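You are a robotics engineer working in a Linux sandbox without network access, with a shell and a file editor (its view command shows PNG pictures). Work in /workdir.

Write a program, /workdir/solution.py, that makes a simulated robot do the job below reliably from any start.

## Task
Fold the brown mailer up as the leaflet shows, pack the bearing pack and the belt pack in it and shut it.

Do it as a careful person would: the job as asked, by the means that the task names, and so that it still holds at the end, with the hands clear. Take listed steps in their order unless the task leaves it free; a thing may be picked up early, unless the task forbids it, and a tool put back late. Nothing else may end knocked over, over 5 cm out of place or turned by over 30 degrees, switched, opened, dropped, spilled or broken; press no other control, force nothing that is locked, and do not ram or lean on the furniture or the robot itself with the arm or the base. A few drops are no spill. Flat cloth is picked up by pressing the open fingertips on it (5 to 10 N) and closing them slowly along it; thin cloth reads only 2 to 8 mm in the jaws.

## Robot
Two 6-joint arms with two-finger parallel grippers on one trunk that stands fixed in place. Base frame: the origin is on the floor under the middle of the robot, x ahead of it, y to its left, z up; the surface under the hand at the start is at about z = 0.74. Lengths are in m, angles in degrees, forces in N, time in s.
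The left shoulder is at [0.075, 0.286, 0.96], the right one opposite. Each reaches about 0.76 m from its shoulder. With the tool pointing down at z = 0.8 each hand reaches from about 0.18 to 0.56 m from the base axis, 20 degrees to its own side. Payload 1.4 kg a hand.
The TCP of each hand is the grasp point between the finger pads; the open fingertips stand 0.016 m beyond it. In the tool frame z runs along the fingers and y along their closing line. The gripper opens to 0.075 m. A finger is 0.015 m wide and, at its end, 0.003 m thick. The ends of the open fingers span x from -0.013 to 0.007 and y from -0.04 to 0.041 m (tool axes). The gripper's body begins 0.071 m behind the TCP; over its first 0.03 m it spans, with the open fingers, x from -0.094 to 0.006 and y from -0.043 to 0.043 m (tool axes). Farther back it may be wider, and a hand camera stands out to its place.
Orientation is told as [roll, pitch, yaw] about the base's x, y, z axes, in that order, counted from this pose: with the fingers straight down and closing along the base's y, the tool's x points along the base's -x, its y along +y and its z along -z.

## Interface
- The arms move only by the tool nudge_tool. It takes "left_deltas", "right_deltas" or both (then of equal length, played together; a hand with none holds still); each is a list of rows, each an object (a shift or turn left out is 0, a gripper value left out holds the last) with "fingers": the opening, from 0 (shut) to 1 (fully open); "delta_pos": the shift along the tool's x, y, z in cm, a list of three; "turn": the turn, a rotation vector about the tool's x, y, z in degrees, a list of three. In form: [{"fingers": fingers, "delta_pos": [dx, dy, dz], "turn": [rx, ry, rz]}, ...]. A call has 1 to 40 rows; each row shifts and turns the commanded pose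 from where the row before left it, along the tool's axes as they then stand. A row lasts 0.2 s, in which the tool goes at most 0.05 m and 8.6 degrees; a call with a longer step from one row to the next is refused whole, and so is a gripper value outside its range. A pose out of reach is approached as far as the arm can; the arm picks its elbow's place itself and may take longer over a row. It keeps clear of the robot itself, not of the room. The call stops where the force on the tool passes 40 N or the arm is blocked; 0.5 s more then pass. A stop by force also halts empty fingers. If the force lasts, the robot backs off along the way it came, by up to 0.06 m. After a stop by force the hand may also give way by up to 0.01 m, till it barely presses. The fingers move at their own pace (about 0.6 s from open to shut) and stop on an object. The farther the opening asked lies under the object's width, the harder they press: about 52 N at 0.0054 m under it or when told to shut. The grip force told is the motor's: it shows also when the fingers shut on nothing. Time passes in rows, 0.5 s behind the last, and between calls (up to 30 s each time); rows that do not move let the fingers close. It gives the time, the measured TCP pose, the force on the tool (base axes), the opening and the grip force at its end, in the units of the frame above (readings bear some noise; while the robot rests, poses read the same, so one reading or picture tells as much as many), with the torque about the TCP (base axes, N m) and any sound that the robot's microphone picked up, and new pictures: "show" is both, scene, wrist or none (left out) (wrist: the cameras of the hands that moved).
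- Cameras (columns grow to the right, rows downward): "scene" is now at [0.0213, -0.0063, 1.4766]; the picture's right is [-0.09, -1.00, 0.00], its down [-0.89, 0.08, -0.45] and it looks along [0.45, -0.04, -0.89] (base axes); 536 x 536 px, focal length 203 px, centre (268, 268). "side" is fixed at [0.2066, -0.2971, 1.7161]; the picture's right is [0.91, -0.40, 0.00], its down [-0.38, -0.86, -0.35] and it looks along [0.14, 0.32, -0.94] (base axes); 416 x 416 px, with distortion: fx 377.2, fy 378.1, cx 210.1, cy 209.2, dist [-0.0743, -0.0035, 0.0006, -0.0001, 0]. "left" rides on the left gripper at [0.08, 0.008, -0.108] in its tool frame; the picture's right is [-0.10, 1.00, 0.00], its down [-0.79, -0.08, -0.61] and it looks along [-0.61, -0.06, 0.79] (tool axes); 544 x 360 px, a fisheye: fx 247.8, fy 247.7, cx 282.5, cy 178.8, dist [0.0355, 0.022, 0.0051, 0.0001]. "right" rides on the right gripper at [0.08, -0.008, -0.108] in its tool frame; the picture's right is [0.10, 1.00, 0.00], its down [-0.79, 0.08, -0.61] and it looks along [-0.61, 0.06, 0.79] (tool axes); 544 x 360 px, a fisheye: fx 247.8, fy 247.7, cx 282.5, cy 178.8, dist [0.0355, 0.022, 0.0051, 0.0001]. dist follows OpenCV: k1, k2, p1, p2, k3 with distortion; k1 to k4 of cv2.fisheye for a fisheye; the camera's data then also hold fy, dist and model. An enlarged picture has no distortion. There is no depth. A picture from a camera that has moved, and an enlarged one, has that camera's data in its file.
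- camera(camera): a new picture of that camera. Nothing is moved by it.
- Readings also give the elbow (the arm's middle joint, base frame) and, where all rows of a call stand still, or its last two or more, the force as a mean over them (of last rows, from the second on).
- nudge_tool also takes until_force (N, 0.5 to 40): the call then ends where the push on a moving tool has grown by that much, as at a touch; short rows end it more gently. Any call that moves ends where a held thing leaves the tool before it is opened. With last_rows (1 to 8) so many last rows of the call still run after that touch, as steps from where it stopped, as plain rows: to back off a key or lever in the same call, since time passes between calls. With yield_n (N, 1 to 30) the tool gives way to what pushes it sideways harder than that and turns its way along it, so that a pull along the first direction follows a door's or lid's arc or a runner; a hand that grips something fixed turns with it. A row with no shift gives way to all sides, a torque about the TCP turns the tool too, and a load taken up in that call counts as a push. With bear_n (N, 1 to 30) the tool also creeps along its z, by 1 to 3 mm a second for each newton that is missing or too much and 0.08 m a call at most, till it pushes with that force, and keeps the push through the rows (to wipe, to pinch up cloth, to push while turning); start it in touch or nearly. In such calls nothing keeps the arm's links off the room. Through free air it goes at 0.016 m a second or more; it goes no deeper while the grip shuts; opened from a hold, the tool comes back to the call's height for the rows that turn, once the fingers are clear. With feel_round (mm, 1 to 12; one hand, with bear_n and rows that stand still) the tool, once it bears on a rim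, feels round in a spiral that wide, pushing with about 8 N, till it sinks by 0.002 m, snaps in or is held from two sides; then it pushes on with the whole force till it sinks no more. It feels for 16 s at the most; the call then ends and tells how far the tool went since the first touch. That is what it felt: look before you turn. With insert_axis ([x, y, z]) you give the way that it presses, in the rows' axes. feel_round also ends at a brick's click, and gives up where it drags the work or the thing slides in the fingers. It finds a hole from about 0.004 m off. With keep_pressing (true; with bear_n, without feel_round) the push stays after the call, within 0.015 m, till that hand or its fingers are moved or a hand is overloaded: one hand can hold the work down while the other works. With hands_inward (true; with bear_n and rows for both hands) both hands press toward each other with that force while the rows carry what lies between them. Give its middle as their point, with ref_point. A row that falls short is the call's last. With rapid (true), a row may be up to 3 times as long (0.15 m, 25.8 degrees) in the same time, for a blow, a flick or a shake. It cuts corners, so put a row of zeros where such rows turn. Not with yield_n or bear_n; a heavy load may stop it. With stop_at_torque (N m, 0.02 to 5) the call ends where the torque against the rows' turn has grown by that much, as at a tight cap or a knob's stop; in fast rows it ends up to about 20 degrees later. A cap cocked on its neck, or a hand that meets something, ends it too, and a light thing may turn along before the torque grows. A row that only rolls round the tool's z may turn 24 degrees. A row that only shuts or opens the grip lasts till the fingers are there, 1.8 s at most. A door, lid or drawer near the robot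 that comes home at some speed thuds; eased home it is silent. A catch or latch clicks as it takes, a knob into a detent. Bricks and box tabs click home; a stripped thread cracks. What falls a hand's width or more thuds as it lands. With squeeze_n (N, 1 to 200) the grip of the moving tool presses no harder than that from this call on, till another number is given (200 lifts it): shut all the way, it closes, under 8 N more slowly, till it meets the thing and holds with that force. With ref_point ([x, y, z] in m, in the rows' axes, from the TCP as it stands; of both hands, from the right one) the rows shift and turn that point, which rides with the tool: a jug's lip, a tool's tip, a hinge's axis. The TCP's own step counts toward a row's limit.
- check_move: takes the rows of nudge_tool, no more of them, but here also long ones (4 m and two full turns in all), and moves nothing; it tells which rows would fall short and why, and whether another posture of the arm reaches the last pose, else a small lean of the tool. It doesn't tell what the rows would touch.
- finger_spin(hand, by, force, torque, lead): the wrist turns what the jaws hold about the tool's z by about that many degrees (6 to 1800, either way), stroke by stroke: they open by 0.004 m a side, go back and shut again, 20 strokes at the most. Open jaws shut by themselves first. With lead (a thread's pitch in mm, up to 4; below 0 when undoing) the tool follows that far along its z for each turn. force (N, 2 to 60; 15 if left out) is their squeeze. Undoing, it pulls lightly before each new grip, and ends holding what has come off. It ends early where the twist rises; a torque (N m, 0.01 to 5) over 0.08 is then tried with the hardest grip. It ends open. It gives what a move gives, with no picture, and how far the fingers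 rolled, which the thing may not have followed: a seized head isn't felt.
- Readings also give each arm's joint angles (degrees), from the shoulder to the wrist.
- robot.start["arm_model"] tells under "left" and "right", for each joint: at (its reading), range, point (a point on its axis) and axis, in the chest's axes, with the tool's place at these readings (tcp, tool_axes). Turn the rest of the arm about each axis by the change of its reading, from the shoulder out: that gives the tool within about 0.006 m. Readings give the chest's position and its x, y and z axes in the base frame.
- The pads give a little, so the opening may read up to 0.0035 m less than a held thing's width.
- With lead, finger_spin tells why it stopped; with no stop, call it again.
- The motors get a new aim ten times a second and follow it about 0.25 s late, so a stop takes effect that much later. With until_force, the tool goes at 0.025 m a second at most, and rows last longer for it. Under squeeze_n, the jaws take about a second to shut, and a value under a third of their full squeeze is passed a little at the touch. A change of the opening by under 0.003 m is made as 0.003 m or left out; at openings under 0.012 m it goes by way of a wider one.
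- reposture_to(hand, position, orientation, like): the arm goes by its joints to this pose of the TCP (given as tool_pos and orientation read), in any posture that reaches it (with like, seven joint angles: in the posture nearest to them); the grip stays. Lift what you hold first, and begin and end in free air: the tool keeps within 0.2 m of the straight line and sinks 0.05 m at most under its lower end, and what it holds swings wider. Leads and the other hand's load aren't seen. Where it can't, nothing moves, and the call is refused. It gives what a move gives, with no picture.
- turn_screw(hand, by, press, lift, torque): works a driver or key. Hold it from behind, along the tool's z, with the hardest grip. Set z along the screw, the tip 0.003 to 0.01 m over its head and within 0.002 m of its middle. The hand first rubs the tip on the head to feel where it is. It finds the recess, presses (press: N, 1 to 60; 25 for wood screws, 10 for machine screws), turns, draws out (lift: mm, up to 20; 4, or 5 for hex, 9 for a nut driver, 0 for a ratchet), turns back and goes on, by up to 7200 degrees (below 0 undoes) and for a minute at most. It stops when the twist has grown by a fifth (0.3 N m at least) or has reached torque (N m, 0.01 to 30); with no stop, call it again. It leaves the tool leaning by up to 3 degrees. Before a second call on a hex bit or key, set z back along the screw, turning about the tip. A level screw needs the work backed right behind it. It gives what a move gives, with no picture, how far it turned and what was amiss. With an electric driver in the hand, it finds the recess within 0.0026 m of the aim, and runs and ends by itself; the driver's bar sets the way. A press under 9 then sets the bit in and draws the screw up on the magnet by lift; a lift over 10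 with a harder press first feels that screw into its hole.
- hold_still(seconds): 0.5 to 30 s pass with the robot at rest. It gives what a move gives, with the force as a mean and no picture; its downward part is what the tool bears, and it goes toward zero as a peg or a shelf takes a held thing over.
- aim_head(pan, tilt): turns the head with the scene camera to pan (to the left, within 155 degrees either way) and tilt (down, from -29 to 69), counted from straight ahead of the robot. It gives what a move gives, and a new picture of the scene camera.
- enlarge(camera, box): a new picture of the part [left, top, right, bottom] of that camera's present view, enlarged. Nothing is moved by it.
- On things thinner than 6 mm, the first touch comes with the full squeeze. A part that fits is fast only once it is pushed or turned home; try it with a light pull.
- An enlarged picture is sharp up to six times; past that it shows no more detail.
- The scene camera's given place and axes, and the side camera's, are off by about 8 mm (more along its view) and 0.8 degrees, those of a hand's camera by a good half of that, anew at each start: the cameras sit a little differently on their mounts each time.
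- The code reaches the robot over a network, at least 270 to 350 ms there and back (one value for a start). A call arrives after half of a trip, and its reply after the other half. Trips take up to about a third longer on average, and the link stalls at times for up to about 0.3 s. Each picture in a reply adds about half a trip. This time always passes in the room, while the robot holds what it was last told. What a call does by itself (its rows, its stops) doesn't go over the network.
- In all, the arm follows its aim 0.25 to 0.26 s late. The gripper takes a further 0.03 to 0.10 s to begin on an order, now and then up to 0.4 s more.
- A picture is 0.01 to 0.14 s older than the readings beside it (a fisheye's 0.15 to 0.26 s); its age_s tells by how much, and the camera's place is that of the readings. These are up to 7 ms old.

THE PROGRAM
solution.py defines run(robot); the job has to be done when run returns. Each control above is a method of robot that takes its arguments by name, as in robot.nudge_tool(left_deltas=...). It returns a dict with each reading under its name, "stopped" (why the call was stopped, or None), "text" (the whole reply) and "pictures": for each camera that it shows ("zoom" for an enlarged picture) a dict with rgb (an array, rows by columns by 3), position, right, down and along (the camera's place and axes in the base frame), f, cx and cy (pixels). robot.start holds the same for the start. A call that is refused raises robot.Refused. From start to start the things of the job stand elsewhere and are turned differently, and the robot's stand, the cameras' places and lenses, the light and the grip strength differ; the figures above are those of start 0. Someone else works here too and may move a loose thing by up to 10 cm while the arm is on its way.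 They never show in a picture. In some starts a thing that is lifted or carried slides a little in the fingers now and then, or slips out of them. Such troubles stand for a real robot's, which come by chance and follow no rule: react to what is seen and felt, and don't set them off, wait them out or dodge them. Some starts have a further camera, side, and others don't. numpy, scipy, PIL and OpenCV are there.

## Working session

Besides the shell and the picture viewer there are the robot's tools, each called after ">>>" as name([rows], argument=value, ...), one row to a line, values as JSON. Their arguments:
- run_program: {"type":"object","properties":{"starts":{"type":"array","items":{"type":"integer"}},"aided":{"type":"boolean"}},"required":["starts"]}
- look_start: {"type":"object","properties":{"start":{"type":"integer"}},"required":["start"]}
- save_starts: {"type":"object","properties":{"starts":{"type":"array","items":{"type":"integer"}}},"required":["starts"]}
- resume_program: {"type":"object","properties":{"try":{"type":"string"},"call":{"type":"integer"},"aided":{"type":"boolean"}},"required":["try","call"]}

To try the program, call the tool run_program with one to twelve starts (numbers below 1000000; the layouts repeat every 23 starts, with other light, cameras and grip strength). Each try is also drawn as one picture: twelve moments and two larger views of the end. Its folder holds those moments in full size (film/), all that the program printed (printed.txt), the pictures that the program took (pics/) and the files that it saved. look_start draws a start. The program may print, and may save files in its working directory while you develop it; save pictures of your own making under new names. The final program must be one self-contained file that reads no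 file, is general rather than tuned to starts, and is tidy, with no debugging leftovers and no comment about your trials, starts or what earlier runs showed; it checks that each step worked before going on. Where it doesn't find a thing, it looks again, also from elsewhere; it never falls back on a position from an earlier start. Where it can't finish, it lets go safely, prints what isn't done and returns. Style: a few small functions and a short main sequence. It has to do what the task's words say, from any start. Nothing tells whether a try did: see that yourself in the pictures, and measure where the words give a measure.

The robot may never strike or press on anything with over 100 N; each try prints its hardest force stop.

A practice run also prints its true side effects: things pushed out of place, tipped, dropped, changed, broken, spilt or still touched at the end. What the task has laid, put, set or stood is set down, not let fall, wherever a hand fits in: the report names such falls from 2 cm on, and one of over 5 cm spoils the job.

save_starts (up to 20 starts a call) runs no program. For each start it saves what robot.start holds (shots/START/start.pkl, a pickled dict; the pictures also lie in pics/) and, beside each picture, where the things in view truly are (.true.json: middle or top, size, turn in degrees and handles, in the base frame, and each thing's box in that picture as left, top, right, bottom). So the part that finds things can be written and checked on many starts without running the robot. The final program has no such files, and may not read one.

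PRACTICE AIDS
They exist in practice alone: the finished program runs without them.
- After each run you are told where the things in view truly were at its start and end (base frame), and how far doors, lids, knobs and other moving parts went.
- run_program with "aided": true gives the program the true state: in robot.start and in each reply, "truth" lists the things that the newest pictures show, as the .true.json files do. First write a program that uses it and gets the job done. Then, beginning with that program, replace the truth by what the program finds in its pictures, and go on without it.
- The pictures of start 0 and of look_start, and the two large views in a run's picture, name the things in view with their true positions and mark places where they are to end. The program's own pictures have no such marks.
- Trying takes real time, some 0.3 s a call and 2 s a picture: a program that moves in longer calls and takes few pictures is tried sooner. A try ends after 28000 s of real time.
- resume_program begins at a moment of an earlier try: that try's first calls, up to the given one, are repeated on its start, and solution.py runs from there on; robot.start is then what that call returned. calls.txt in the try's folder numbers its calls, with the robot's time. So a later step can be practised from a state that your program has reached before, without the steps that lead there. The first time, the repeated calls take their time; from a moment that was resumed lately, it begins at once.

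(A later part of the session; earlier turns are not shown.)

View /tmp/a135.png

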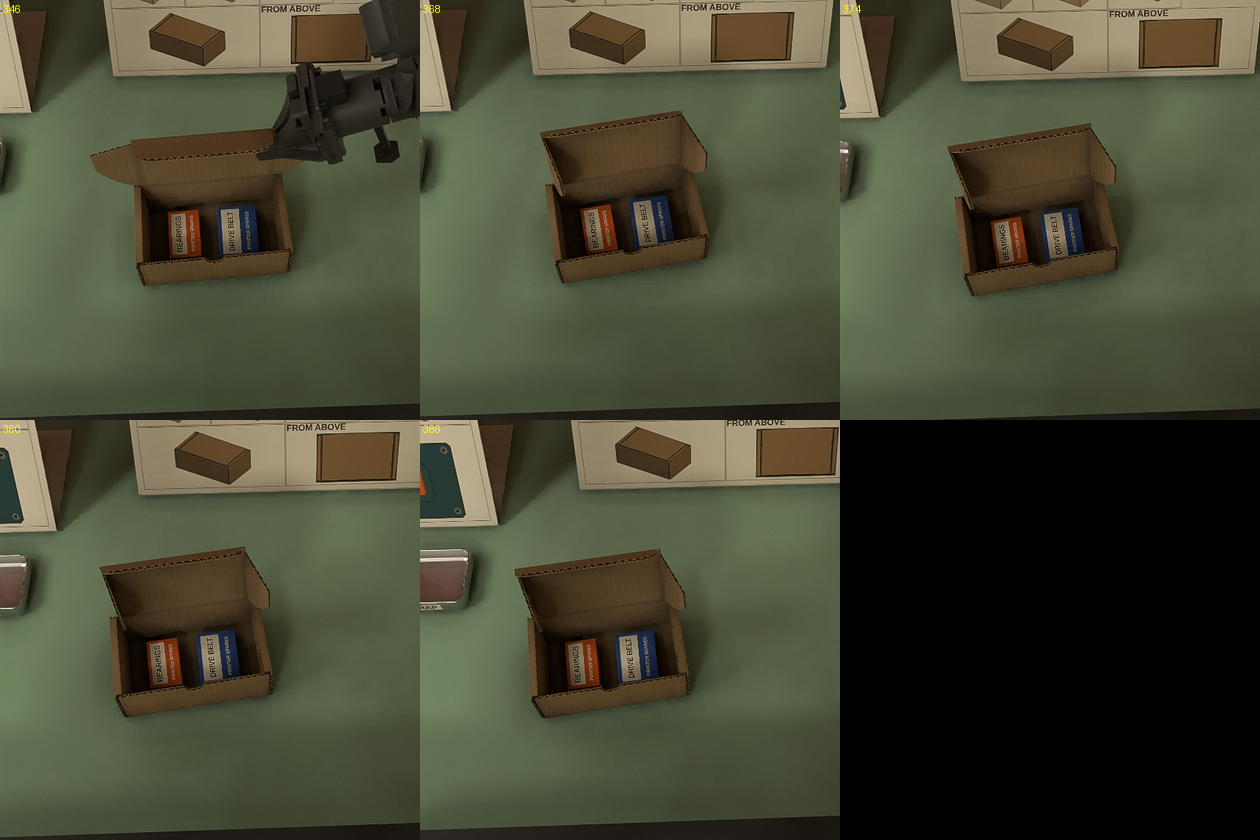

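View /tmp/a.png

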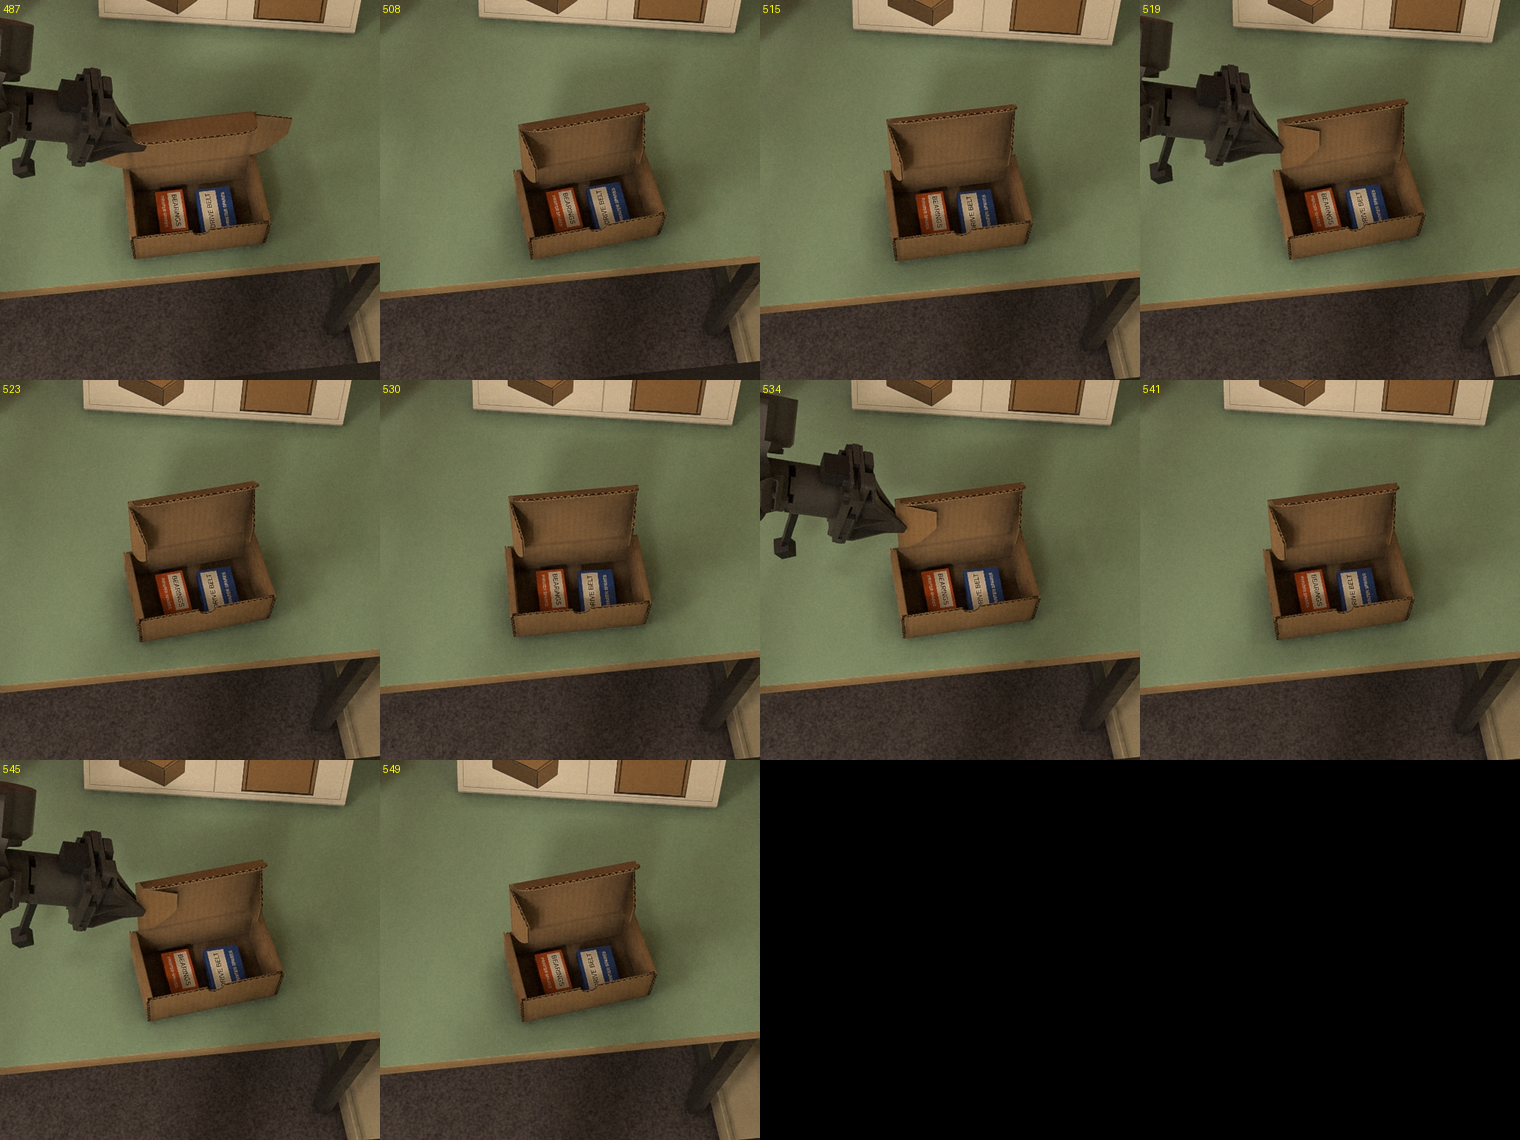

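```bash
cd /workdir; sed -n '/^def fit_mailer/,/^def search_mailer/p' src/30_vision.py; grep -n "^def \|^class " src/30_vision.py; cat dev/f.py | head -90; cat dev/mk.py; cat dev/ld2.py; tail -30 runs/097_start101/printed.txt | cut -c1-170
```

```text
def fit_mailer(view, box, worked, alone):
    """The mailer as a picture shows it, or None where the picture belies the fit.  Once its front wall is up,
    it may have rocked onto a back wall that is only half raised."""
    likeness, back = Likeness(view), box.folds.get('back', 0)
    rocks = (0, back) if box.folds.get('front', 0) > 50 > back else (0,)
    box = max((fit_folds(likeness, box.changed(folds={'floor': rock}), worked, alone) for rock in rocks), key=lambda fit: fit[0])[1]
    return box if likeness.flaw(box) < 0.03 and likeness.card[likeness.cover(box) > 0].mean() > 0.35 else None


ARM_DOUBT = vec([1, 1.5, 1.5], [2.5, 2.5, 2.5], [5, 5, 5], [1, 1, 1], [4, 4, 4], [0.5, 0.5, 0.5])
HEAD_DOUBT = vec([10, 10, 15], [0.9, 0.9, 0.9])


def adjust(sightings, arms, head_errors, table):
    """Fits the arms' and cameras' errors, the table's height and the blank's places to all sightings.
    Each sighting is (box, view, points of the blank, match).  Returns the head's errors and the last box."""
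    boxes = list({id(box): box for box, *_ in sightings}.values())
    doubts = np.vstack([HEAD_DOUBT, ARM_DOUBT, ARM_DOUBT, [[60, 60, 20]] * len(boxes)])

    def unpack(values):
        rows = values[1:].reshape(-1, 3) * doubts
        placed = {id(box): Box((*box.origin[:2] + shift[:2], table + 5 * values[0]), box.heading + shift[2])
                  for box, shift in zip(boxes, rows[14:])}
        return {None: rows[:2], arms[RIGHT]: rows[2:8], arms[LEFT]: rows[8:14]}, placed

    def residuals(values):
        errors, placed = unpack(values)
        return np.concatenate([values] + [
            (0.3 if view.arm else 0.6) * misfit(view.correct(errors[view.arm]), placed[id(box)].point(points), match)
            for box, view, points, match in sightings])

    known = np.vstack([head_errors, arms[RIGHT].errors, arms[LEFT].errors, np.zeros((len(boxes), 3))])
    errors, placed = unpack(least_squares(residuals, np.r_[0, (known / doubts).ravel()], max_nfev=8).x)
    for arm in arms.values():
        arm.errors = errors[arm]
    return errors[None], placed[id(boxes[-1])]


3:def table_colour(red, blue, light):
15:class View:
55:def is_table(red, blue, light):
59:def is_card(red, blue, light):
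67:def from_above(view, height):
72:def search_mailer(view, box, turn=180):
98:def is_pale(view, red, blue, light):
103:def pack_outlines(view, pack, level):
114:def sight_pack(views, pack, height):
135:def edge_points(box, match):
140:def match_outline(view, box, reach, is_beyond):
161:def misfit(view, points, match):
165:def sight_blank(view, box):
185:class Likeness:
218:def fit_folds(likeness, box, worked, alone):
246:def fit_mailer(view, box, worked, alone):
259:def adjust(sightings, arms, head_errors, table):
def run(robot): full(begin(robot))
"""python3 dev/mk.py experiment.py [RUN checkpoint] -> solution.py (dev build)"""
import sys,glob,base64,zlib,pickle
src=''.join(open(f).read() for f in sorted(glob.glob('/workdir/src/*.py')))
state='None'
if len(sys.argv)>2:
    run=glob.glob(f'/workdir/runs/{sys.argv[2]}*')[-1]; raw=open(f'{run}/ck_{sys.argv[3]}.pkl','rb').read()
    state=repr(base64.b64encode(zlib.compress(raw)).decode()); print('resume',run.split('/')[-1],'call',pickle.loads(raw)['n'])
out=src+open('/workdir/dev/hook.py').read()+f'\nSTATE = {state}\n'+open('/workdir/dev/common.py').read()+open(sys.argv[1]).read()
compile(out,'solution.py','exec'); open('/workdir/solution.py','w').write(out)
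if len(sys.argv)>2:
    import os,types,traceback; os.chdir('/tmp'); g={}; exec(compile(out,'solution.py','exec'),g)
    import numpy as np,itertools; BP=np.array(list(itertools.product((-90,6),(-57,57),(-86,-112)))+list(itertools.product((72,104),(-22,22),(-110,-145)))); lowest=[99]
    worst=[99,None]; said=[]
    def play(self,steps,**kw):
        for s,st in steps.items():
            a=self.arms[s]
            for w in st:
                m=a.margin(w)
                low=(w.tip+BP@w.tool.T)[:,2].min()-740
                if low<lowest[0]: lowest[:]=round(low),a.name,self.box.local(w.tip).round()
                if m<worst[0]: worst[:]=m,(a.name,self.box.local(w.tip).round())
            a.aim=st[-1]; a.joints=a.solve(a.aim)
            g_=[w.grip for w in st if w.grip is not None]
            if g_: a.opening=g_[-1]
    def check(self,side,ways):
        for w in ways:
            m=self.arms[side].margin(w)
            if m<2 and not said.append(1) and len(said)<5: print('UNREACHABLE',self.arms[side].name,self.box.local(w.tip).round(),self.arms[side].solve(w).round(), 'line',[f.lineno for f in traceback.extract_stack() if f.filename=='solution.py'])
    C=g['Cell']; C.play=play; C.check_reach=check; C.look=C.overview=C.track=C.look_from_hand=lambda *a,**k:None; g['drag_toward']=lambda c,goal:setattr(c,'box',Box_(goal.origin,goal.heading,c.box.folds)); Box_=g['Box']; g['find_packs']=g['look_for_pack']=lambda *a:True; flip=itertools.cycle((False,True)); g['is_packed']=lambda *a:next(flip); g['save']=g['J']=g['check_hold']=lambda *a,**k:None; g['Arm'].learn_lag=g['Hand'].check_grip=lambda *a:None
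    try: g['run'](types.SimpleNamespace(start={},Refused=Exception))
    except Exception: print('DRY:',traceback.format_exc()[-500:])
    print('dry run: worst margin %.0f'%worst[0],worst[1],'lowest body',lowest)
exec(open('/tmp/ld.py').read())
from PIL import Image
def unplain(o): return Way(*o[1]) if o[0] == 'Way' else Box(*o[1:]) if o[0] == 'Box' else {k: unplain(v) for k, v in o[1].items()} if o[0] == 'dict' else o[1]
def loadcell(run,ck):
    st=pickle.load(open(glob.glob(f'/workdir/runs/{run}*')[-1]+f'/ck_{ck}.pkl','rb')); cell=Cell.__new__(Cell); cell.arms={s:Arm(s) for s in SIDES}
    for s in SIDES: cell.arms[s].__dict__.update({k: unplain(v) for k, v in st['arms'][s].items()})
    cell.__dict__.update({k: unplain(v) for k, v in st['cell'].items()})
    if st['table']: cell.table = Table.__new__(Table); cell.table.__dict__.update(st['table'])
    return cell
def loadpic(f):
    j=json.load(open(f[:-4]+'.json')); j['rgb']=np.array(Image.open(f).convert('RGB')); return j
```

```bash
cd /workdir; sed -n '/^def bring_within_reach/,/^def /p;/^def rehearse/,/^def /p;/^def comfort/,/^def /p' src/47_plan.py; grep -n "^def \|^class " src/47_plan.py; ls runs/09[5-7]*/ck_j15.pkl
```

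```text
def rehearse(method):
    """The ways that a method sends the hand at work and its helper, but for those that are near others."""
    frame = Box((0, 0, 0), 90, {'back': 85, 'lid': 6})
    hands, chosen = (Rehearsal(method.side, frame), Rehearsal(-method.side, frame)), []
    method.work(*hands)
    for hand in hands:
        marks = np.array([way.tip + vec([0, 0, 0], [0, 0, -HAND], [100, 0, -128]) @ way.tool.T + 10 * way.force for way in hand.ways])
        apart = np.full(len(marks), np.inf)
        while apart.max(initial=0) > 35:
            chosen.append((hand.side, hand.ways[apart.argmax()]))
            apart = np.minimum(apart, np.linalg.norm(marks - marks[apart.argmax()], axis=2).max(1))
    return chosen


def comfort(cell, method, frames):
def comfort(cell, method, frames):
    """For each of some places of the mailer, how much the hands have to spare in a method, in degrees or 3 mm."""
    table = cell.table
    worst = np.max([comfort(cell, sequel, frames) for sequel in method.sequels] or [np.full(len(frames.origin), 20.0)], 0)
    for side, way in rehearse(method):
        left = np.flatnonzero(worst > -10)
        arm, way = cell.arms[side], placed(Frames(frames.origin[left], frames.axes[left]), side, way)
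        points = arm.outline(way, arm.inverse(way.tip, way.tool))
        room = np.minimum(table.room(flat(points), points[..., 2] - cell.box.origin[2]).min(0), table.from_end(flat(points[-2:])).min(0) - 65)
        if np.any(way.force[:, 2] < -3):
            room = np.minimum(room, table.depth(flat(way.tip)) + 4)
        worst[left] = np.min([worst[left], arm.margin(way), room / 3], 0)
    return worst


def best_method(cell, methods):
def bring_within_reach(cell, jobs):
    """Moves the mailer, if need be, to where the first job can be done, and returns the method for it.
    Near the goal, each stroke aims beyond it by what the last one missed, and a little less comfort will do."""
    can_carry, too_late = cell.box.folds.get('front', 0) > 60, cell.box.is_settled(('wing', RIGHT)) and cell.box.folds['lid'] > 15
    if best_method(cell, jobs[0].methods)[1] < ENOUGH + can_carry and not too_late:
        goal, count = best_place(cell, jobs)
        aim, times_near = goal, 0
        for stroke in range(16):
            least = np.minimum.accumulate([best_method(cell, job.methods)[1] for job in jobs[:count]])
            is_near = way_to_go(*centre_and_turn(cell.box), goal) < 20
            times_near += is_near or stroke > 8
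            if least[-1] > ENOUGH + 1 or times_near and least[0] > max(ENOUGH + 1 - times_near, BARELY):
                break
            if is_near and stroke:
                aim = aim.changed(np.r_[(goal.origin - cell.box.origin)[:2], 0])
            if can_carry:
                carry_toward(cell, aim)
            else:
                drag_toward(cell, goal)
        else:
            raise Failed('the mailer could not be brought to its place')
    return best_method(cell, jobs[0].methods)[0]


8:def stacked(boxes):
12:def frames_at(cell, places, turns):
17:def frame_of(frames, index):
21:def rehearse(method):
35:def comfort(cell, method, frames):
50:def best_method(cell, methods):
56:def best_place(cell, jobs):
79:def carry_toward(cell, goal):
96:def bring_within_reach(cell, jobs):
runs/096_start104/ck_j15.pkl
runs/096_start74/ck_j15.pkl
runs/096_start80/ck_j15.pkl
runs/096_start95/ck_j15.pkl
runs/096_start98/ck_j15.pkl
runs/097_start101/ck_j15.pkl
runs/097_start82/ck_j15.pkl
runs/097_start83/ck_j15.pkl
runs/097_start91/ck_j15.pkl
```

```bash
cd /workdir; sed -n 185,245p src/30_vision.py; cat dev/hook.py dev/common.py | cut -c1-220; sed -n 56,95p src/47_plan.py
```

```text
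class Likeness:
    """Scores how well a mailer explains a picture: by the card that it covers, and by the dark lines of its cut edges."""

    def __init__(self, view):
        self.view = view
        lines = cv2.morphologyEx(view.light, cv2.MORPH_BLACKHAT, np.ones((7, 7)))
        self.card = cv2.morphologyEx(((view.red > 0.31) & (view.light > 2.9)).astype('uint8'), cv2.MORPH_CLOSE, np.ones((5, 5))) > 0
        self.table = is_table(view.red, view.blue, view.light) & ~self.card
        self.worth = (1.3 * self.card - 0.7 * self.table - 0.3).astype('float32')
        self.lines = cv2.GaussianBlur(np.clip(4 * lines - 0.5, 0, 1) * self.card, (0, 0), 2)

    def cover(self, box):
        mask = np.zeros(self.card.shape, 'uint8')
        for name, (axes, origin) in box.frames().items():
            corners = np.round(8 * self.view.project(origin + PANELS[name].outline @ axes[:, :2].T) - 4).astype('int32')
            cv2.fillPoly(mask, [corners], 1, shift=3)
        return mask

    def score(self, box):
        points, outward, _ = (part[IS_CUT] for part in box.edges())
        facing = np.clip(2 * dot(outward, unit(self.view.eye - points)), 0, 1) * (box.first_hit(self.view.eye, points + outward) > 1)
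        column, row = np.clip(self.view.project(points), 0, vec(*self.card.shape[::-1]) - 1).astype(int).T
        return cv2.sumElems(self.worth * self.cover(box))[0] + 40 * facing @ self.lines[row, column]

    def flaw(self, box):
        """The share of the mailer's area that is seen to be table, or by which the card is seen to reach beyond it."""
        cover, margin = self.cover(box), np.ones((9, 9))
        blobs = cv2.connectedComponents(self.card.astype('uint8'))[1]
        beyond = np.isin(blobs, blobs[self.card & (cover > 0)]) & (cv2.dilate(cover, margin, iterations=4) > cv2.dilate(cover, margin))
        beyond &= cv2.dilate(self.table.astype('uint8'), margin, iterations=2) > 0
        return ((self.table & (cv2.erode(cover, margin) > 0)).sum() + beyond.sum()) / max(1, cover.sum())


def fit_folds(likeness, box, worked, alone):
    """Fits the mailer's place and its folds to a picture; the creases just worked on may have any angle,
    and the others may have given a little, unless the first are to be fitted alone.  Returns the merit and the mailer."""
    def moved(change):
        return box.changed(change[:3], {name: min(box.folds.get(name, 0) + turn, STEEPEST.get(name, 180)) for name, turn in zip(creases, change[3:])})

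    def merit(guess):
        return likeness.score(guess) - sum(abs(guess.folds[name] - expected.get(name, 0)) * (1.5 if name in worked else 5) for name in creases)

    view, expected = likeness.view, box.folds
    creases = [name for name in CREASES if (name in worked or name in expected and not alone) and not box.is_settled(name)]
    doubts = [15] * 3 + [1.5 if name == 'front' or 'ear' in name[0] else 15 for name in creases]
    for side in (side for side in SIDES if ('inner', side) in creases and ('inner', side) in worked):
        box = max((box.changed(folds={('outer', side): outer, ('rim', side): 0.42 * curl, ('inner', side): 0.58 * curl})
                   for outer in range(20, 91, 10) for curl in (0, 60, 90, 120, 179)), key=merit)
    for reaches, stride in (((25, 12), 5), ((8, 4), 3), ((3,), 1.5)):
        for reach in reaches:
            match = match_outline(view, box, reach, lambda red, blue, light: red < 0.25)
            box = moved(least_squares(lambda change: np.r_[misfit(view, edge_points(moved(change), match), match), change / doubts],
                                      np.zeros(len(doubts)), loss='cauchy', f_scale=max(0.7, reach / 5), max_nfev=6).x)
        for name in creases:
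            angles = [box.folds[name] + stride * step for step in range(-3, 4)]
            if stride > 4:
                angles += list(range(-50 if 'ear' in name[0] else -10, 125, 5) if name in worked else expected[name] + np.arange(-30, 21, 5))
            box = max((box.changed(folds={name: angle}) for angle in np.minimum(angles, STEEPEST.get(name, 180))), key=merit)
    return merit(box), box


# ================================================================ dev harness
import pickle, base64, time
np.set_printoptions(precision=1, suppress=True, linewidth=220)
LOG = open('log.txt', 'w')
def log(*a): LOG.write(" ".join(map(str, a)) + "\n"); LOG.flush()
SHORT = {'front wall': 'front', 'back wall': 'back', 'tuck flap': 'tuck', 'lid': 'lid'}
for _s, _n in ((1, 'right'), (-1, 'left')):
    SHORT.update({f'{_n} {a}': (b, _s) for a, b in (('front ear', 'front ear'), ('back ear', 'back ear'), ('lid wing', 'wing'), ('outer wall', 'outer'), ('wall top', 'rim'), ('inner wall', 'inner'))})
def nm(k): return k if isinstance(k, str) else k[0].replace(' ear', 'E') + 'RL'[k[1] < 0]
class Spy:
    def __init__(s, robot, n=0): s.r = robot; s.start = robot.start; s.Refused = robot.Refused; s.n = n; s.folds = {}; s.things = {}; s.cell = None; s.t = 0; s.pics = []; s.shown = {}
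    def __getattr__(s, k):
        def call(**kw):
            if s.t > CAP and k != 'enlarge': raise TimeoutError('cap')
            r = getattr(s.r, k)(**kw); s.n += 1; s.t = r.get('t', s.t)
            ex = [l for l in r['text'].split('\n') if re.search('sound|short|heard|click|thud|slip|left the', l)]
            if ex or r['stopped']: log('  !!', s.n, r['stopped'], ex)
            t = r.get('truth')
            if t and r.get('pictures'):
                now = {}
                for e in (t['things'] if isinstance(t, dict) else t):
                    n = e['name'].replace('brown mailer ', ''); s.things[n] = e
                    if n in SHORT: now[SHORT[n]] = e['now']
                was = dict(s.shown); s.shown.update({k: v for k, v in now.items() if abs(v - was.get(k, 0)) > 0.9}); s.folds.update(now); m = s.things.get('brown mailer')
                if m: log(f'  [{s.n}] TRUE', *(pose if (pose := (m['centre'], m['yaw'] + 90, 'tilt', m['tilt'])) != s.__dict__.get('pose') and not setattr(s, 'pose', pose) else ()), ' '.join(f'{nm(k)}={v:.0f}' for k, v i
                s.pics.append((s.n, dict(s.folds), now, copy.deepcopy({k: v for k, v in s.things.items() if k not in SHORT})))
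            return r
        return call
_play = Cell.play
def play(self, steps, **kw):
    _play(self, steps, **kw)
    if VERBOSE:
        for side in steps:
            if self.arms[side].aim.tip[2] > 925 and self.arms[side].aim.tip[0] < 230: continue
            a = self.arms[side]; b = self.box or Box((0, 0, 740), 90); t = a.pose()[0]
            log(f'{self.robot.n} {self.robot.t:.0f}s {a.name[0]} aim', b.local(a.aim.tip).round(0), 'err', (t - a.aim.tip) @ b.axes, 'F', (vec(*self.reading[a.name + '_force']) @ b.axes).round(0), f'o {a.opening:.1f}', f
Cell.play = play
VERBOSE = True; CAP = 1600
def cheat(cell): cell.box = cell.box.changed(folds={k: v for k, v in cell.robot.folds.items() if abs(v) > 2.5})
def plain(o):
    if isinstance(o, Way): return ('Way', tuple(o))
    if isinstance(o, Box): return ('Box', o.origin, o.heading, o.folds)
    if isinstance(o, dict): return ('dict', {k: plain(v) for k, v in o.items()})
    return ('raw', o)
def unplain(o): return Way(*o[1]) if o[0] == 'Way' else Box(*o[1:]) if o[0] == 'Box' else {k: unplain(v) for k, v in o[1].items()} if o[0] == 'dict' else o[1]
def save(cell, name):
    st = dict(n=cell.robot.n, arms={s: {k: plain(v) for k, v in a.__dict__.items()} for s, a in cell.arms.items()}, head=(cell.head.lens, cell.head.told),
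              cell={k: plain(v) for k, v in cell.__dict__.items() if k not in ('robot', 'reading', 'arms', 'head', 'sightings', 'table')},
              table=cell.table and cell.table.__dict__, folds=cell.robot.folds)
    pickle.dump(st, open(f'ck_{name}.pkl', 'wb')); pickle.dump(cell.robot.pics, open('truths.pkl', 'wb')); log(f'== checkpoint {name} call {cell.robot.n} t {cell.robot.t:.0f}')
def begin(robot):
    if STATE is None or robot.start.get('t', 9) < 1: return Cell(Spy(robot))
    import zlib
    st = pickle.loads(zlib.decompress(base64.b64decode(STATE))); cell = Cell.__new__(Cell); cell.robot = Spy(robot, st['n']); cell.robot.folds = st['folds']; cell.reading = robot.start; cell.sightings = []; cell.sounds =
    cell.arms = {s: Arm(s) for s in SIDES}
    for s in SIDES: cell.arms[s].__dict__.update({k: unplain(v) for k, v in st['arms'][s].items()})
    cell.__dict__.update({k: unplain(v) for k, v in st['cell'].items()})
    cell.box.folds = {k: v for k, v in cell.box.folds.items() if abs(v) > 2.5 or k == 'lid'}; cell.box.heading = wrap(cell.box.heading)
    cell.head = View.__new__(View); cell.head.lens, cell.head.told = st['head']; cell.head.arm = None
    cell.table = None
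    if st['table']: cell.table = Table.__new__(Table); cell.table.__dict__.update(st['table'])
    return cell
def shot(cell, at=(0, 20, 40), r=230): return cell.look(cell.box.point(at), r)
_track = Cell.track
def track(self, *names, **kw):
    was = self.box.folds; _track(self, *names, **kw); b = self.box
    log('  seen', b.origin, f'{b.heading:.1f}', ' '.join(f'{nm(k)}={v:.0f}' for k, v in b.folds.items() if k in names or abs(v - was.get(k, 0)) > 4))
Cell.track = track
def J(cell, s):
    a = cell.arms[s]; p, ax = a.command
    log('     q-aim', a.joints - a.solve(a.aim), 'told-q', a.inverse(p + TIP * ax[:, 2], ax) - a.joints, 'lag', a.going * a.lag(a.joints))
_best_place = best_place
def best_place(cell, jobs):
    goal, count = _best_place(cell, jobs); log('  goal', goal.origin, f'{wrap(goal.heading):.0f}', count); return goal, count
_drag = drag
def drag(cell, side, path):
    global VERBOSE
    v, VERBOSE = VERBOSE, False; log('  drag', side, np.round(path[0]), np.round(path[-1])); _drag(cell, side, path); VERBOSE = v
_bring = bring_within_reach
def bring_within_reach(cell, jobs):
    m = _bring(cell, jobs); log('--', jobs[0].name, m.work.__name__, m.side, f'{best_method(cell, jobs[0].methods)[1]:.0f}')
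    if jobs[0] in JOBS: save(cell, f'pre{len(JOBS) - len(jobs)}_{cell.robot.n}')
    return m
def do(cell, first, last=None):
    for i in range(first, (last or first) + 1):
        ok = JOBS[i].do(cell, JOBS[i:]); save(cell, f'j{i}')
        if not ok and hasattr(cell.robot.r, 'nudge_tool'): raise Failed('not done: ' + JOBS[i].name)
PEEK = set()
_hmove = Hand.move
def hmove(self, *ways, **kw):
    import sys
    name = sys._getframe(1).f_code.co_name; n = SPLIT.get(name, 99)
    for i in range(0, len(ways), n):
        _hmove(self, *ways[i:i + n], **kw)
        if name in PEEK or name in SPLIT: shot(self.cell, *PEEK_AT)
SPLIT = {}
Hand.move = hmove
PEEK_AT = ((0, 20, 40), 230)
_isp = is_packed
def is_packed(cell, name):
    r = _isp(cell, name); log(f'  {name} packed {r}'); return r
print = lambda *a, **k: log('PRINT', *a)
def full(cell, first=None, last=99):
    import traceback
    try:
        if first is None:
            get_ready(cell); log('  ready', cell.box.origin, f'{cell.box.heading:.0f} edge {cell.table.edge:.0f} inward {np.degrees(np.angle(cell.table.inward)):.0f} end {cell.table.end:.0f}', {k: (v.origin[:2].round(), 
        for i in range(first or 0, min(last + 1, len(JOBS))):
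            persist(cell, JOBS[i:]); save(cell, f'j{i}')
        log('ALL DONE', cell.robot.n, f'{cell.robot.t:.0f}s')
    except Exception:
        log('STOPPED', traceback.format_exc()[-900:]); save(cell, 'stop')
    if cell.box: shot(cell, *PEEK_AT)
_pick = pick_up
def pick_up(cell, name, side, lean): log('  pick', name, side, lean, cell.packs[name].origin[:2]); _pick(cell, name, side, lean)
_carry = carry_toward
def carry_toward(cell, goal): log('  carry'); _carry(cell, goal)
_wall = draw_nearer
def draw_nearer(cell, name): log("  wall draw nearer"); _wall(cell, name)
_slu = stand_lid_up
def stand_lid_up(hand):
    if isinstance(hand, Hand): log('  stand lid up', f"{hand.fold('back'):.0f} {hand.fold('lid'):.0f}")
    _slu(hand)
def best_place(cell, jobs):
    """A place for the mailer that serves the first job and many of the next, and is not far to go.  Also tells how many."""
    table, box = cell.table, cell.box
    depth, along, turn = (part.ravel() for part in np.meshgrid(np.arange(5, 330, 10), np.arange(100, 800, 20), np.arange(-180, 180, 10)))
    origins, turns = (table.edge + depth + 1j * (table.end + along)) * table.inward, table.inward * np.exp(1j * np.radians(turn - 90))
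    centres = origins + turns * flat(box.middle())
    free = (np.min([room_for(cell, centres + turns * point) for point in footprint(box)], 0) > 16) & (table.depth(centres) > 45)
    frames, distance = frames_at(cell, origins[free], turns[free]), way_to_go(centres[free], turns[free], box)
    best, worst, left = (-np.inf, None, 0), np.full(free.sum(), 14.0), np.arange(free.sum())
    for count, job in enumerate(jobs, 1):
        some = Frames(frames.origin[left], frames.axes[left])
        worst[left] = np.minimum(worst[left], np.max([comfort(cell, method, some) for method in job.methods], 0))
        left = left[worst[left] > (np.clip(worst.max(initial=0) - 1, BARELY, ENOUGH) if count == 1 else AMPLE - 1)]
        if not len(left):
            break
        scores = 150 * count + 40 * worst[left] - distance[left]
        index = left[scores.argmax()]
        best = max(best, (scores.max(), index, count))
    if not best[2]:
        raise Failed('there is no place on the table where both hands reach the mailer')
    return frame_of(frames, best[1]).changed(folds=box.folds), best[2]


def carry_toward(cell, goal):
    """Takes the mailer by its front wall and slides it toward the goal, as far as the better hand can.
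    Till the back wall is up the grip is low, which sets the floor down if the mailer has rocked."""
    lower = -27 * Z * (cell.box.folds['back'] < 50)
    shift = np.r_[(goal.origin - cell.box.origin)[:2], wrap(goal.heading - cell.box.heading)]
    frames = [cell.box.changed(share * shift) for share in np.linspace(0, 1, 13)]
    paths = {side: [placed(frame, side, on_front_wall(lower)) for frame in frames] for side in SIDES}
    spare = {side: np.minimum.accumulate([cell.arms[side].margin(way) for way in paths[side]]) for side in SIDES}
    side = max(SIDES, key=lambda side: np.clip(spare[side], 0, AMPLE).sum())
    count = max(1, (spare[side] > 1).sum())
    hold_front_wall(Hand(cell, side), 0, lower)
    cell.move(side, *paths[side][:count], pace=15)
    cell.box = frames[count - 1]
    release_front_wall(Hand(cell, side), lower)
    cell.track()
```

```bash
cd /workdir; cat dev/g.sh; ls runs/097_start101 | tr '\n' ' '; grep -n "J\b\|wings" runs/097_start101/*.txt | tail -8 | cut -c1-200
```

```text
#!/bin/bash
# g.sh RUN START [from-checkpoint-regex]
awk -v pat="${3:-.}" '$0 ~ pat {on=1} on' runs/$1_start$2/log.txt | grep -E "TRUE|^--|PRINT|STOPPED|Error|Failed|!!|pick|share|seen|wall|stand|carry|goal|ready|DONE|drag" | grep -vE "TRUE *(back=-?[0-9]+)? *$" | sed -E 's/  +/ /g; s/\[.*stopped.*row/row/' | cut -c1-${W:-170}
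calls.txt ck_cal.pkl ck_j0.pkl ck_j1.pkl ck_j10.pkl ck_j11.pkl ck_j12.pkl ck_j13.pkl ck_j14.pkl ck_j15.pkl ck_j16.pkl ck_j17.pkl ck_j2.pkl ck_j3.pkl ck_j4.pkl ck_j5.pkl ck_j6.pkl ck_j7.pkl ck_j8.pkl ck_j9.pkl ck_pre10_203.pkl ck_pre11_226.pkl ck_pre12_239.pkl ck_pre15_300.pkl ck_pre16_318.pkl ck_pre17_346.pkl ck_pre17_361.pkl ck_pre2_69.pkl ck_pre2_93.pkl ck_pre3_103.pkl ck_pre4_112.pkl ck_pre5_123.pkl ck_pre6_140.pkl ck_pre7_152.pkl ck_pre8_173.pkl ck_pre9_190.pkl film film.png log.txt pics printed.txt solution.py truths.pkl runs/097_start101/log.txt:370:-- fold the wings fold_wings -1 12
```

```bash
cd /workdir; awk '/-- fold the wings/{on=1} /checkpoint j16/{on=0} on' runs/097_start101/log.txt | cut -c1-150; for f in runs/09[2-7]_*/log.txt; do echo -n "$f: "; awk '/-- fold the wings/{on=1} /checkpoint j16/{on=0} on' $f | grep -E " aim " | awk '{for(i=1;i<=NF;i++) if($i=="o" && $(i+1)<25) printf "%s%s ", $3, $(i+1)}'; echo; done | grep -v ": $"
```

```text
-- fold the wings fold_wings -1 12
== checkpoint pre16_318 call 318 t 846
319 852s r aim [147.  50. 107.] err [ 1.6 -2.2 -5.6] F [-4. -8.  0.] o 59.4 
320 855s r aim [ 54.  50. 107.] err [ 1.  -4.5 -6.7] F [ 3.  7. -1.] o 2.2 g 52
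321 857s r aim [ 54.  50. 107.] err [ 2.8 -3.5 -9.3] F [3. 7. 4.] o 2.2 g 52
  [322] TRUE [0.422, -0.067, 0.742] 1.0 tilt 0 back=90
  seen [417.1 -65.2 743.7] 0.9 
323 861s l aim [-155.   49.  127.] err [-0.1  0.4 -3.5] F [-1. -8.  0.] o 50.0 
324 864s l aim [-104.   50.  107.] err [-1.6 -0.1 -0.2] F [-2.  1.  5.] o 2.2 g 48
326 876s l aim [-95.  30. 106.] err [-1.2  1.2 -2.6] F [-1. -3. -5.] o 2.2 g 48
327 878s l aim [-133.  -13.  125.] err [-1.1  0.9 -3.3] F [ 3.  4. -2.] o 30.2 
328 882s l aim [-129.   45.  107.] err [ 0.6 -0.9 -1. ] F [-1.  2.  5.] o 42.1 
329 888s l aim [-54.  50. 107.] err [ 6.4 -1.3  5.7] F [ 1. -8.  3.] o 6.8 g 51
329 888s r aim [ 57.  55. 107.] err [-1.7 -3.4 -5.6] F [-1.  3.  0.] o 2.2 g 52
330 889s l aim [-54.  50. 107.] err [ 6.5 -4.8  1.1] F [ 2. -1.  7.] o 6.8 g 53
331 892s r aim [147.  26. 137.] err [ 2.9 -1.2 -4.9] F [-2. -1. -4.] o 74.9 
332 894s r aim [159.  54. 127.] err [ 2.  -2.1 -5. ] F [-4. -8. -1.] o 50.0 
333 896s r aim [107.  55. 107.] err [ 0.4 -4.4 -1. ] F [3. 0. 3.] o 2.2 g 49
335 909s r aim [ 98.  35. 106.] err [-4.6 -6.6 -5.6] F [-2. -6.  2.] o 2.2 g 49
336 912s r aim [136.  -8. 125.] err [-5.  -2.7 -1.8] F [-2. -2. -5.] o 30.2 
337 916s r aim [132.  50. 107.] err [-1.5 -3.1 -2.8] F [1. 0. 3.] o 42.1 
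338 922s r aim [ 57.  55. 107.] err [-3.1 -5.1 -1.2] F [-4. -9.  0.] o 3.6 g 52
338 922s l aim [-54.  50. 107.] err [ 1.8 -4.5  1.3] F [-1. -5.  1.] o 6.8 g 52
339 923s r aim [ 57.  55. 107.] err [-3.9 -7.3 -4.5] F [-4. -6.  6.] o 3.6 g 52
340 927s l aim [-144.   20.  137.] err [ 0.4  0.7 -4.3] F [ 2.  1. -4.] o 74.9 
342 939s r aim [57. 17. 85.] err [-1.5 -7.5 -6.5] F [0. 1. 8.] o 3.2 g 52
343 945s r aim [ 57.  40. 104.] err [-0.9 -6.2 -4.3] F [-2. -6.  7.] o 3.2 g 52
344 948s r aim [147.   2. 123.] err [-0.4 -1.1 -2.3] F [-2. -0. -5.] o 74.9 
  [346] TRUE [0.423, -0.054, 0.741] 0.0 tilt 0 lid=22 tuck=35 wingR=104
  seen [418.9 -52.3 743.7] -0.1 lid=23
runs/092_start48/log.txt: l2.0 l2.0 r2.0 r2.0 r6.1 l2.0 r6.1 l2.0 l2.0 l5.4 r6.0 l5.3 l5.3 l5.3 
runs/092_start53/log.txt: r2.2 r2.2 l2.2 l2.2 l7.0 r2.2 l7.0 r2.2 r2.2 r4.2 l6.7 r4.2 r4.2 r4.2 
runs/092_start55/log.txt: l2.2 l2.2 r2.2 r2.2 r7.2 l2.2 r7.0 l2.2 l2.2 l3.8 r7.2 
runs/092_start62/log.txt: r2.2 r2.2 l2.2 l2.2 l6.2 r2.2 l6.2 r2.2 r2.2 r4.6 l6.2 r4.6 r4.4 r4.4 
runs/092_start63/log.txt: r2.0 r2.0 l2.0 l2.0 l6.3 r2.0 l6.3 r2.3 r2.0 r4.3 l6.3 r4.6 r4.3 r4.3 
runs/093_start46/log.txt: l2.0 l2.0 r2.0 r2.0 l2.0 r6.6 l2.0 r6.6 l2.0 l2.0 r6.6 l5.1 r6.6 l5.1 l5.1 l5.1 
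runs/093_start48/log.txt: l2.0 l2.0 r2.0 r2.0 l2.0 r6.6 l2.0 r6.5 l2.2 l2.0 r6.5 l4.4 r6.5 l4.4 l4.3 l4.4 
runs/093_start50/log.txt: l2.2 l2.2 r2.2 r2.2 l2.2 r6.5 l2.2 r6.5 l2.2 l2.2 r6.5 l5.1 r6.5 l5.1 l5.1 l5.1 
runs/093_start54/log.txt: r2.1 r2.1 l2.1 l2.1 r2.1 l6.4 r2.1 l6.4 r2.1 r2.1 l6.4 r5.3 l6.4 r5.3 r5.1 r5.1 
runs/093_start56/log.txt: r2.0 r2.0 l2.0 l2.0 r2.0 l6.8 r2.0 l6.8 r2.0 r2.0 l6.6 r4.6 l6.6 r4.6 r4.4 r4.6 
runs/093_start64/log.txt: r2.0 r2.0 l2.0 l2.0 r2.0 l6.2 r2.0 l6.2 r2.0 r2.0 l6.2 r5.1 l6.2 r5.1 r4.7 r4.7 
runs/093_start65/log.txt: r1.9 r1.9 l1.9 l1.9 r1.9 l6.5 r1.9 l6.5 r2.3 r2.3 l6.5 r4.9 l6.5 r4.9 r4.9 r4.9 
runs/093_start67/log.txt: l2.0 l2.0 r2.0 r2.0 l2.0 r6.8 l2.0 r6.8 l2.0 l2.0 r6.5 l4.1 r6.5 l4.1 l4.1 l4.1 
runs/094_start70/log.txt: r2.0 r2.0 l2.0 l2.0 l6.5 r2.0 l6.1 r2.0 r2.0 r4.8 l6.1 r4.4 r4.4 r4.4 
runs/094_start76/log.txt: l2.0 l2.0 r2.0 r2.0 r6.7 l2.0 r6.7 l2.0 l2.0 l4.5 r6.5 l4.5 l4.5 l4.5 
runs/094_start84/log.txt: r2.2 r2.2 l2.2 l2.2 l5.9 r2.2 l5.9 r2.2 r2.2 r4.6 l5.9 r4.6 r4.6 r4.6 
runs/094_start89/log.txt: l2.0 l2.0 r2.0 r2.0 r6.5 l2.0 r6.5 l2.2 l2.0 l4.3 r6.5 l4.3 l4.3 l4.3 
runs/096_start104/log.txt: r2.1 r2.1 l2.1 l2.1 l5.7 r2.1 l5.7 r2.1 r2.1 r5.5 l5.7 r5.5 r5.2 r5.2 
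runs/096_start74/log.txt: r1.9 r1.9 l2.2 l1.9 l6.5 r2.2 l6.5 r2.2 r2.2 r4.6 l6.2 r4.6 r4.6 r4.6 
runs/096_start80/log.txt: l2.1 l2.1 r2.1 r2.1 r6.3 l2.1 r6.3 l2.1 l2.1 l3.0 r6.3 l3.0 l2.7 l2.7 
runs/096_start95/log.txt: l2.2 l2.2 r2.2 r2.2 r6.6 l2.2 r6.5 l2.2 l2.2 l4.7 r6.4 l4.7 l4.6 l4.6 
runs/096_start98/log.txt: r2.1 r2.1 l2.1 l2.1 l6.3 r2.1 l6.3 r2.1 r2.1 r4.1 l6.2 r4.1 r4.1 r4.1 
runs/097_start101/log.txt: r2.2 r2.2 l2.2 l2.2 l6.8 r2.2 l6.8 r2.2 r2.2 r3.6 l6.8 r3.6 r3.2 r3.2 
runs/097_start83/log.txt: l2.2 l2.2 r2.2 r2.2 r6.7 l2.2 r6.7 l2.2 l2.2 l4.4 r6.3 l4.4 l4.1 l4.1 
runs/097_start91/log.txt: l2.0 l2.0 r2.0 r2.0 r6.8 l2.0 r6.8 l2.0 l2.0 l3.1 r6.8 l3.1 l2.7 l2.7 
```

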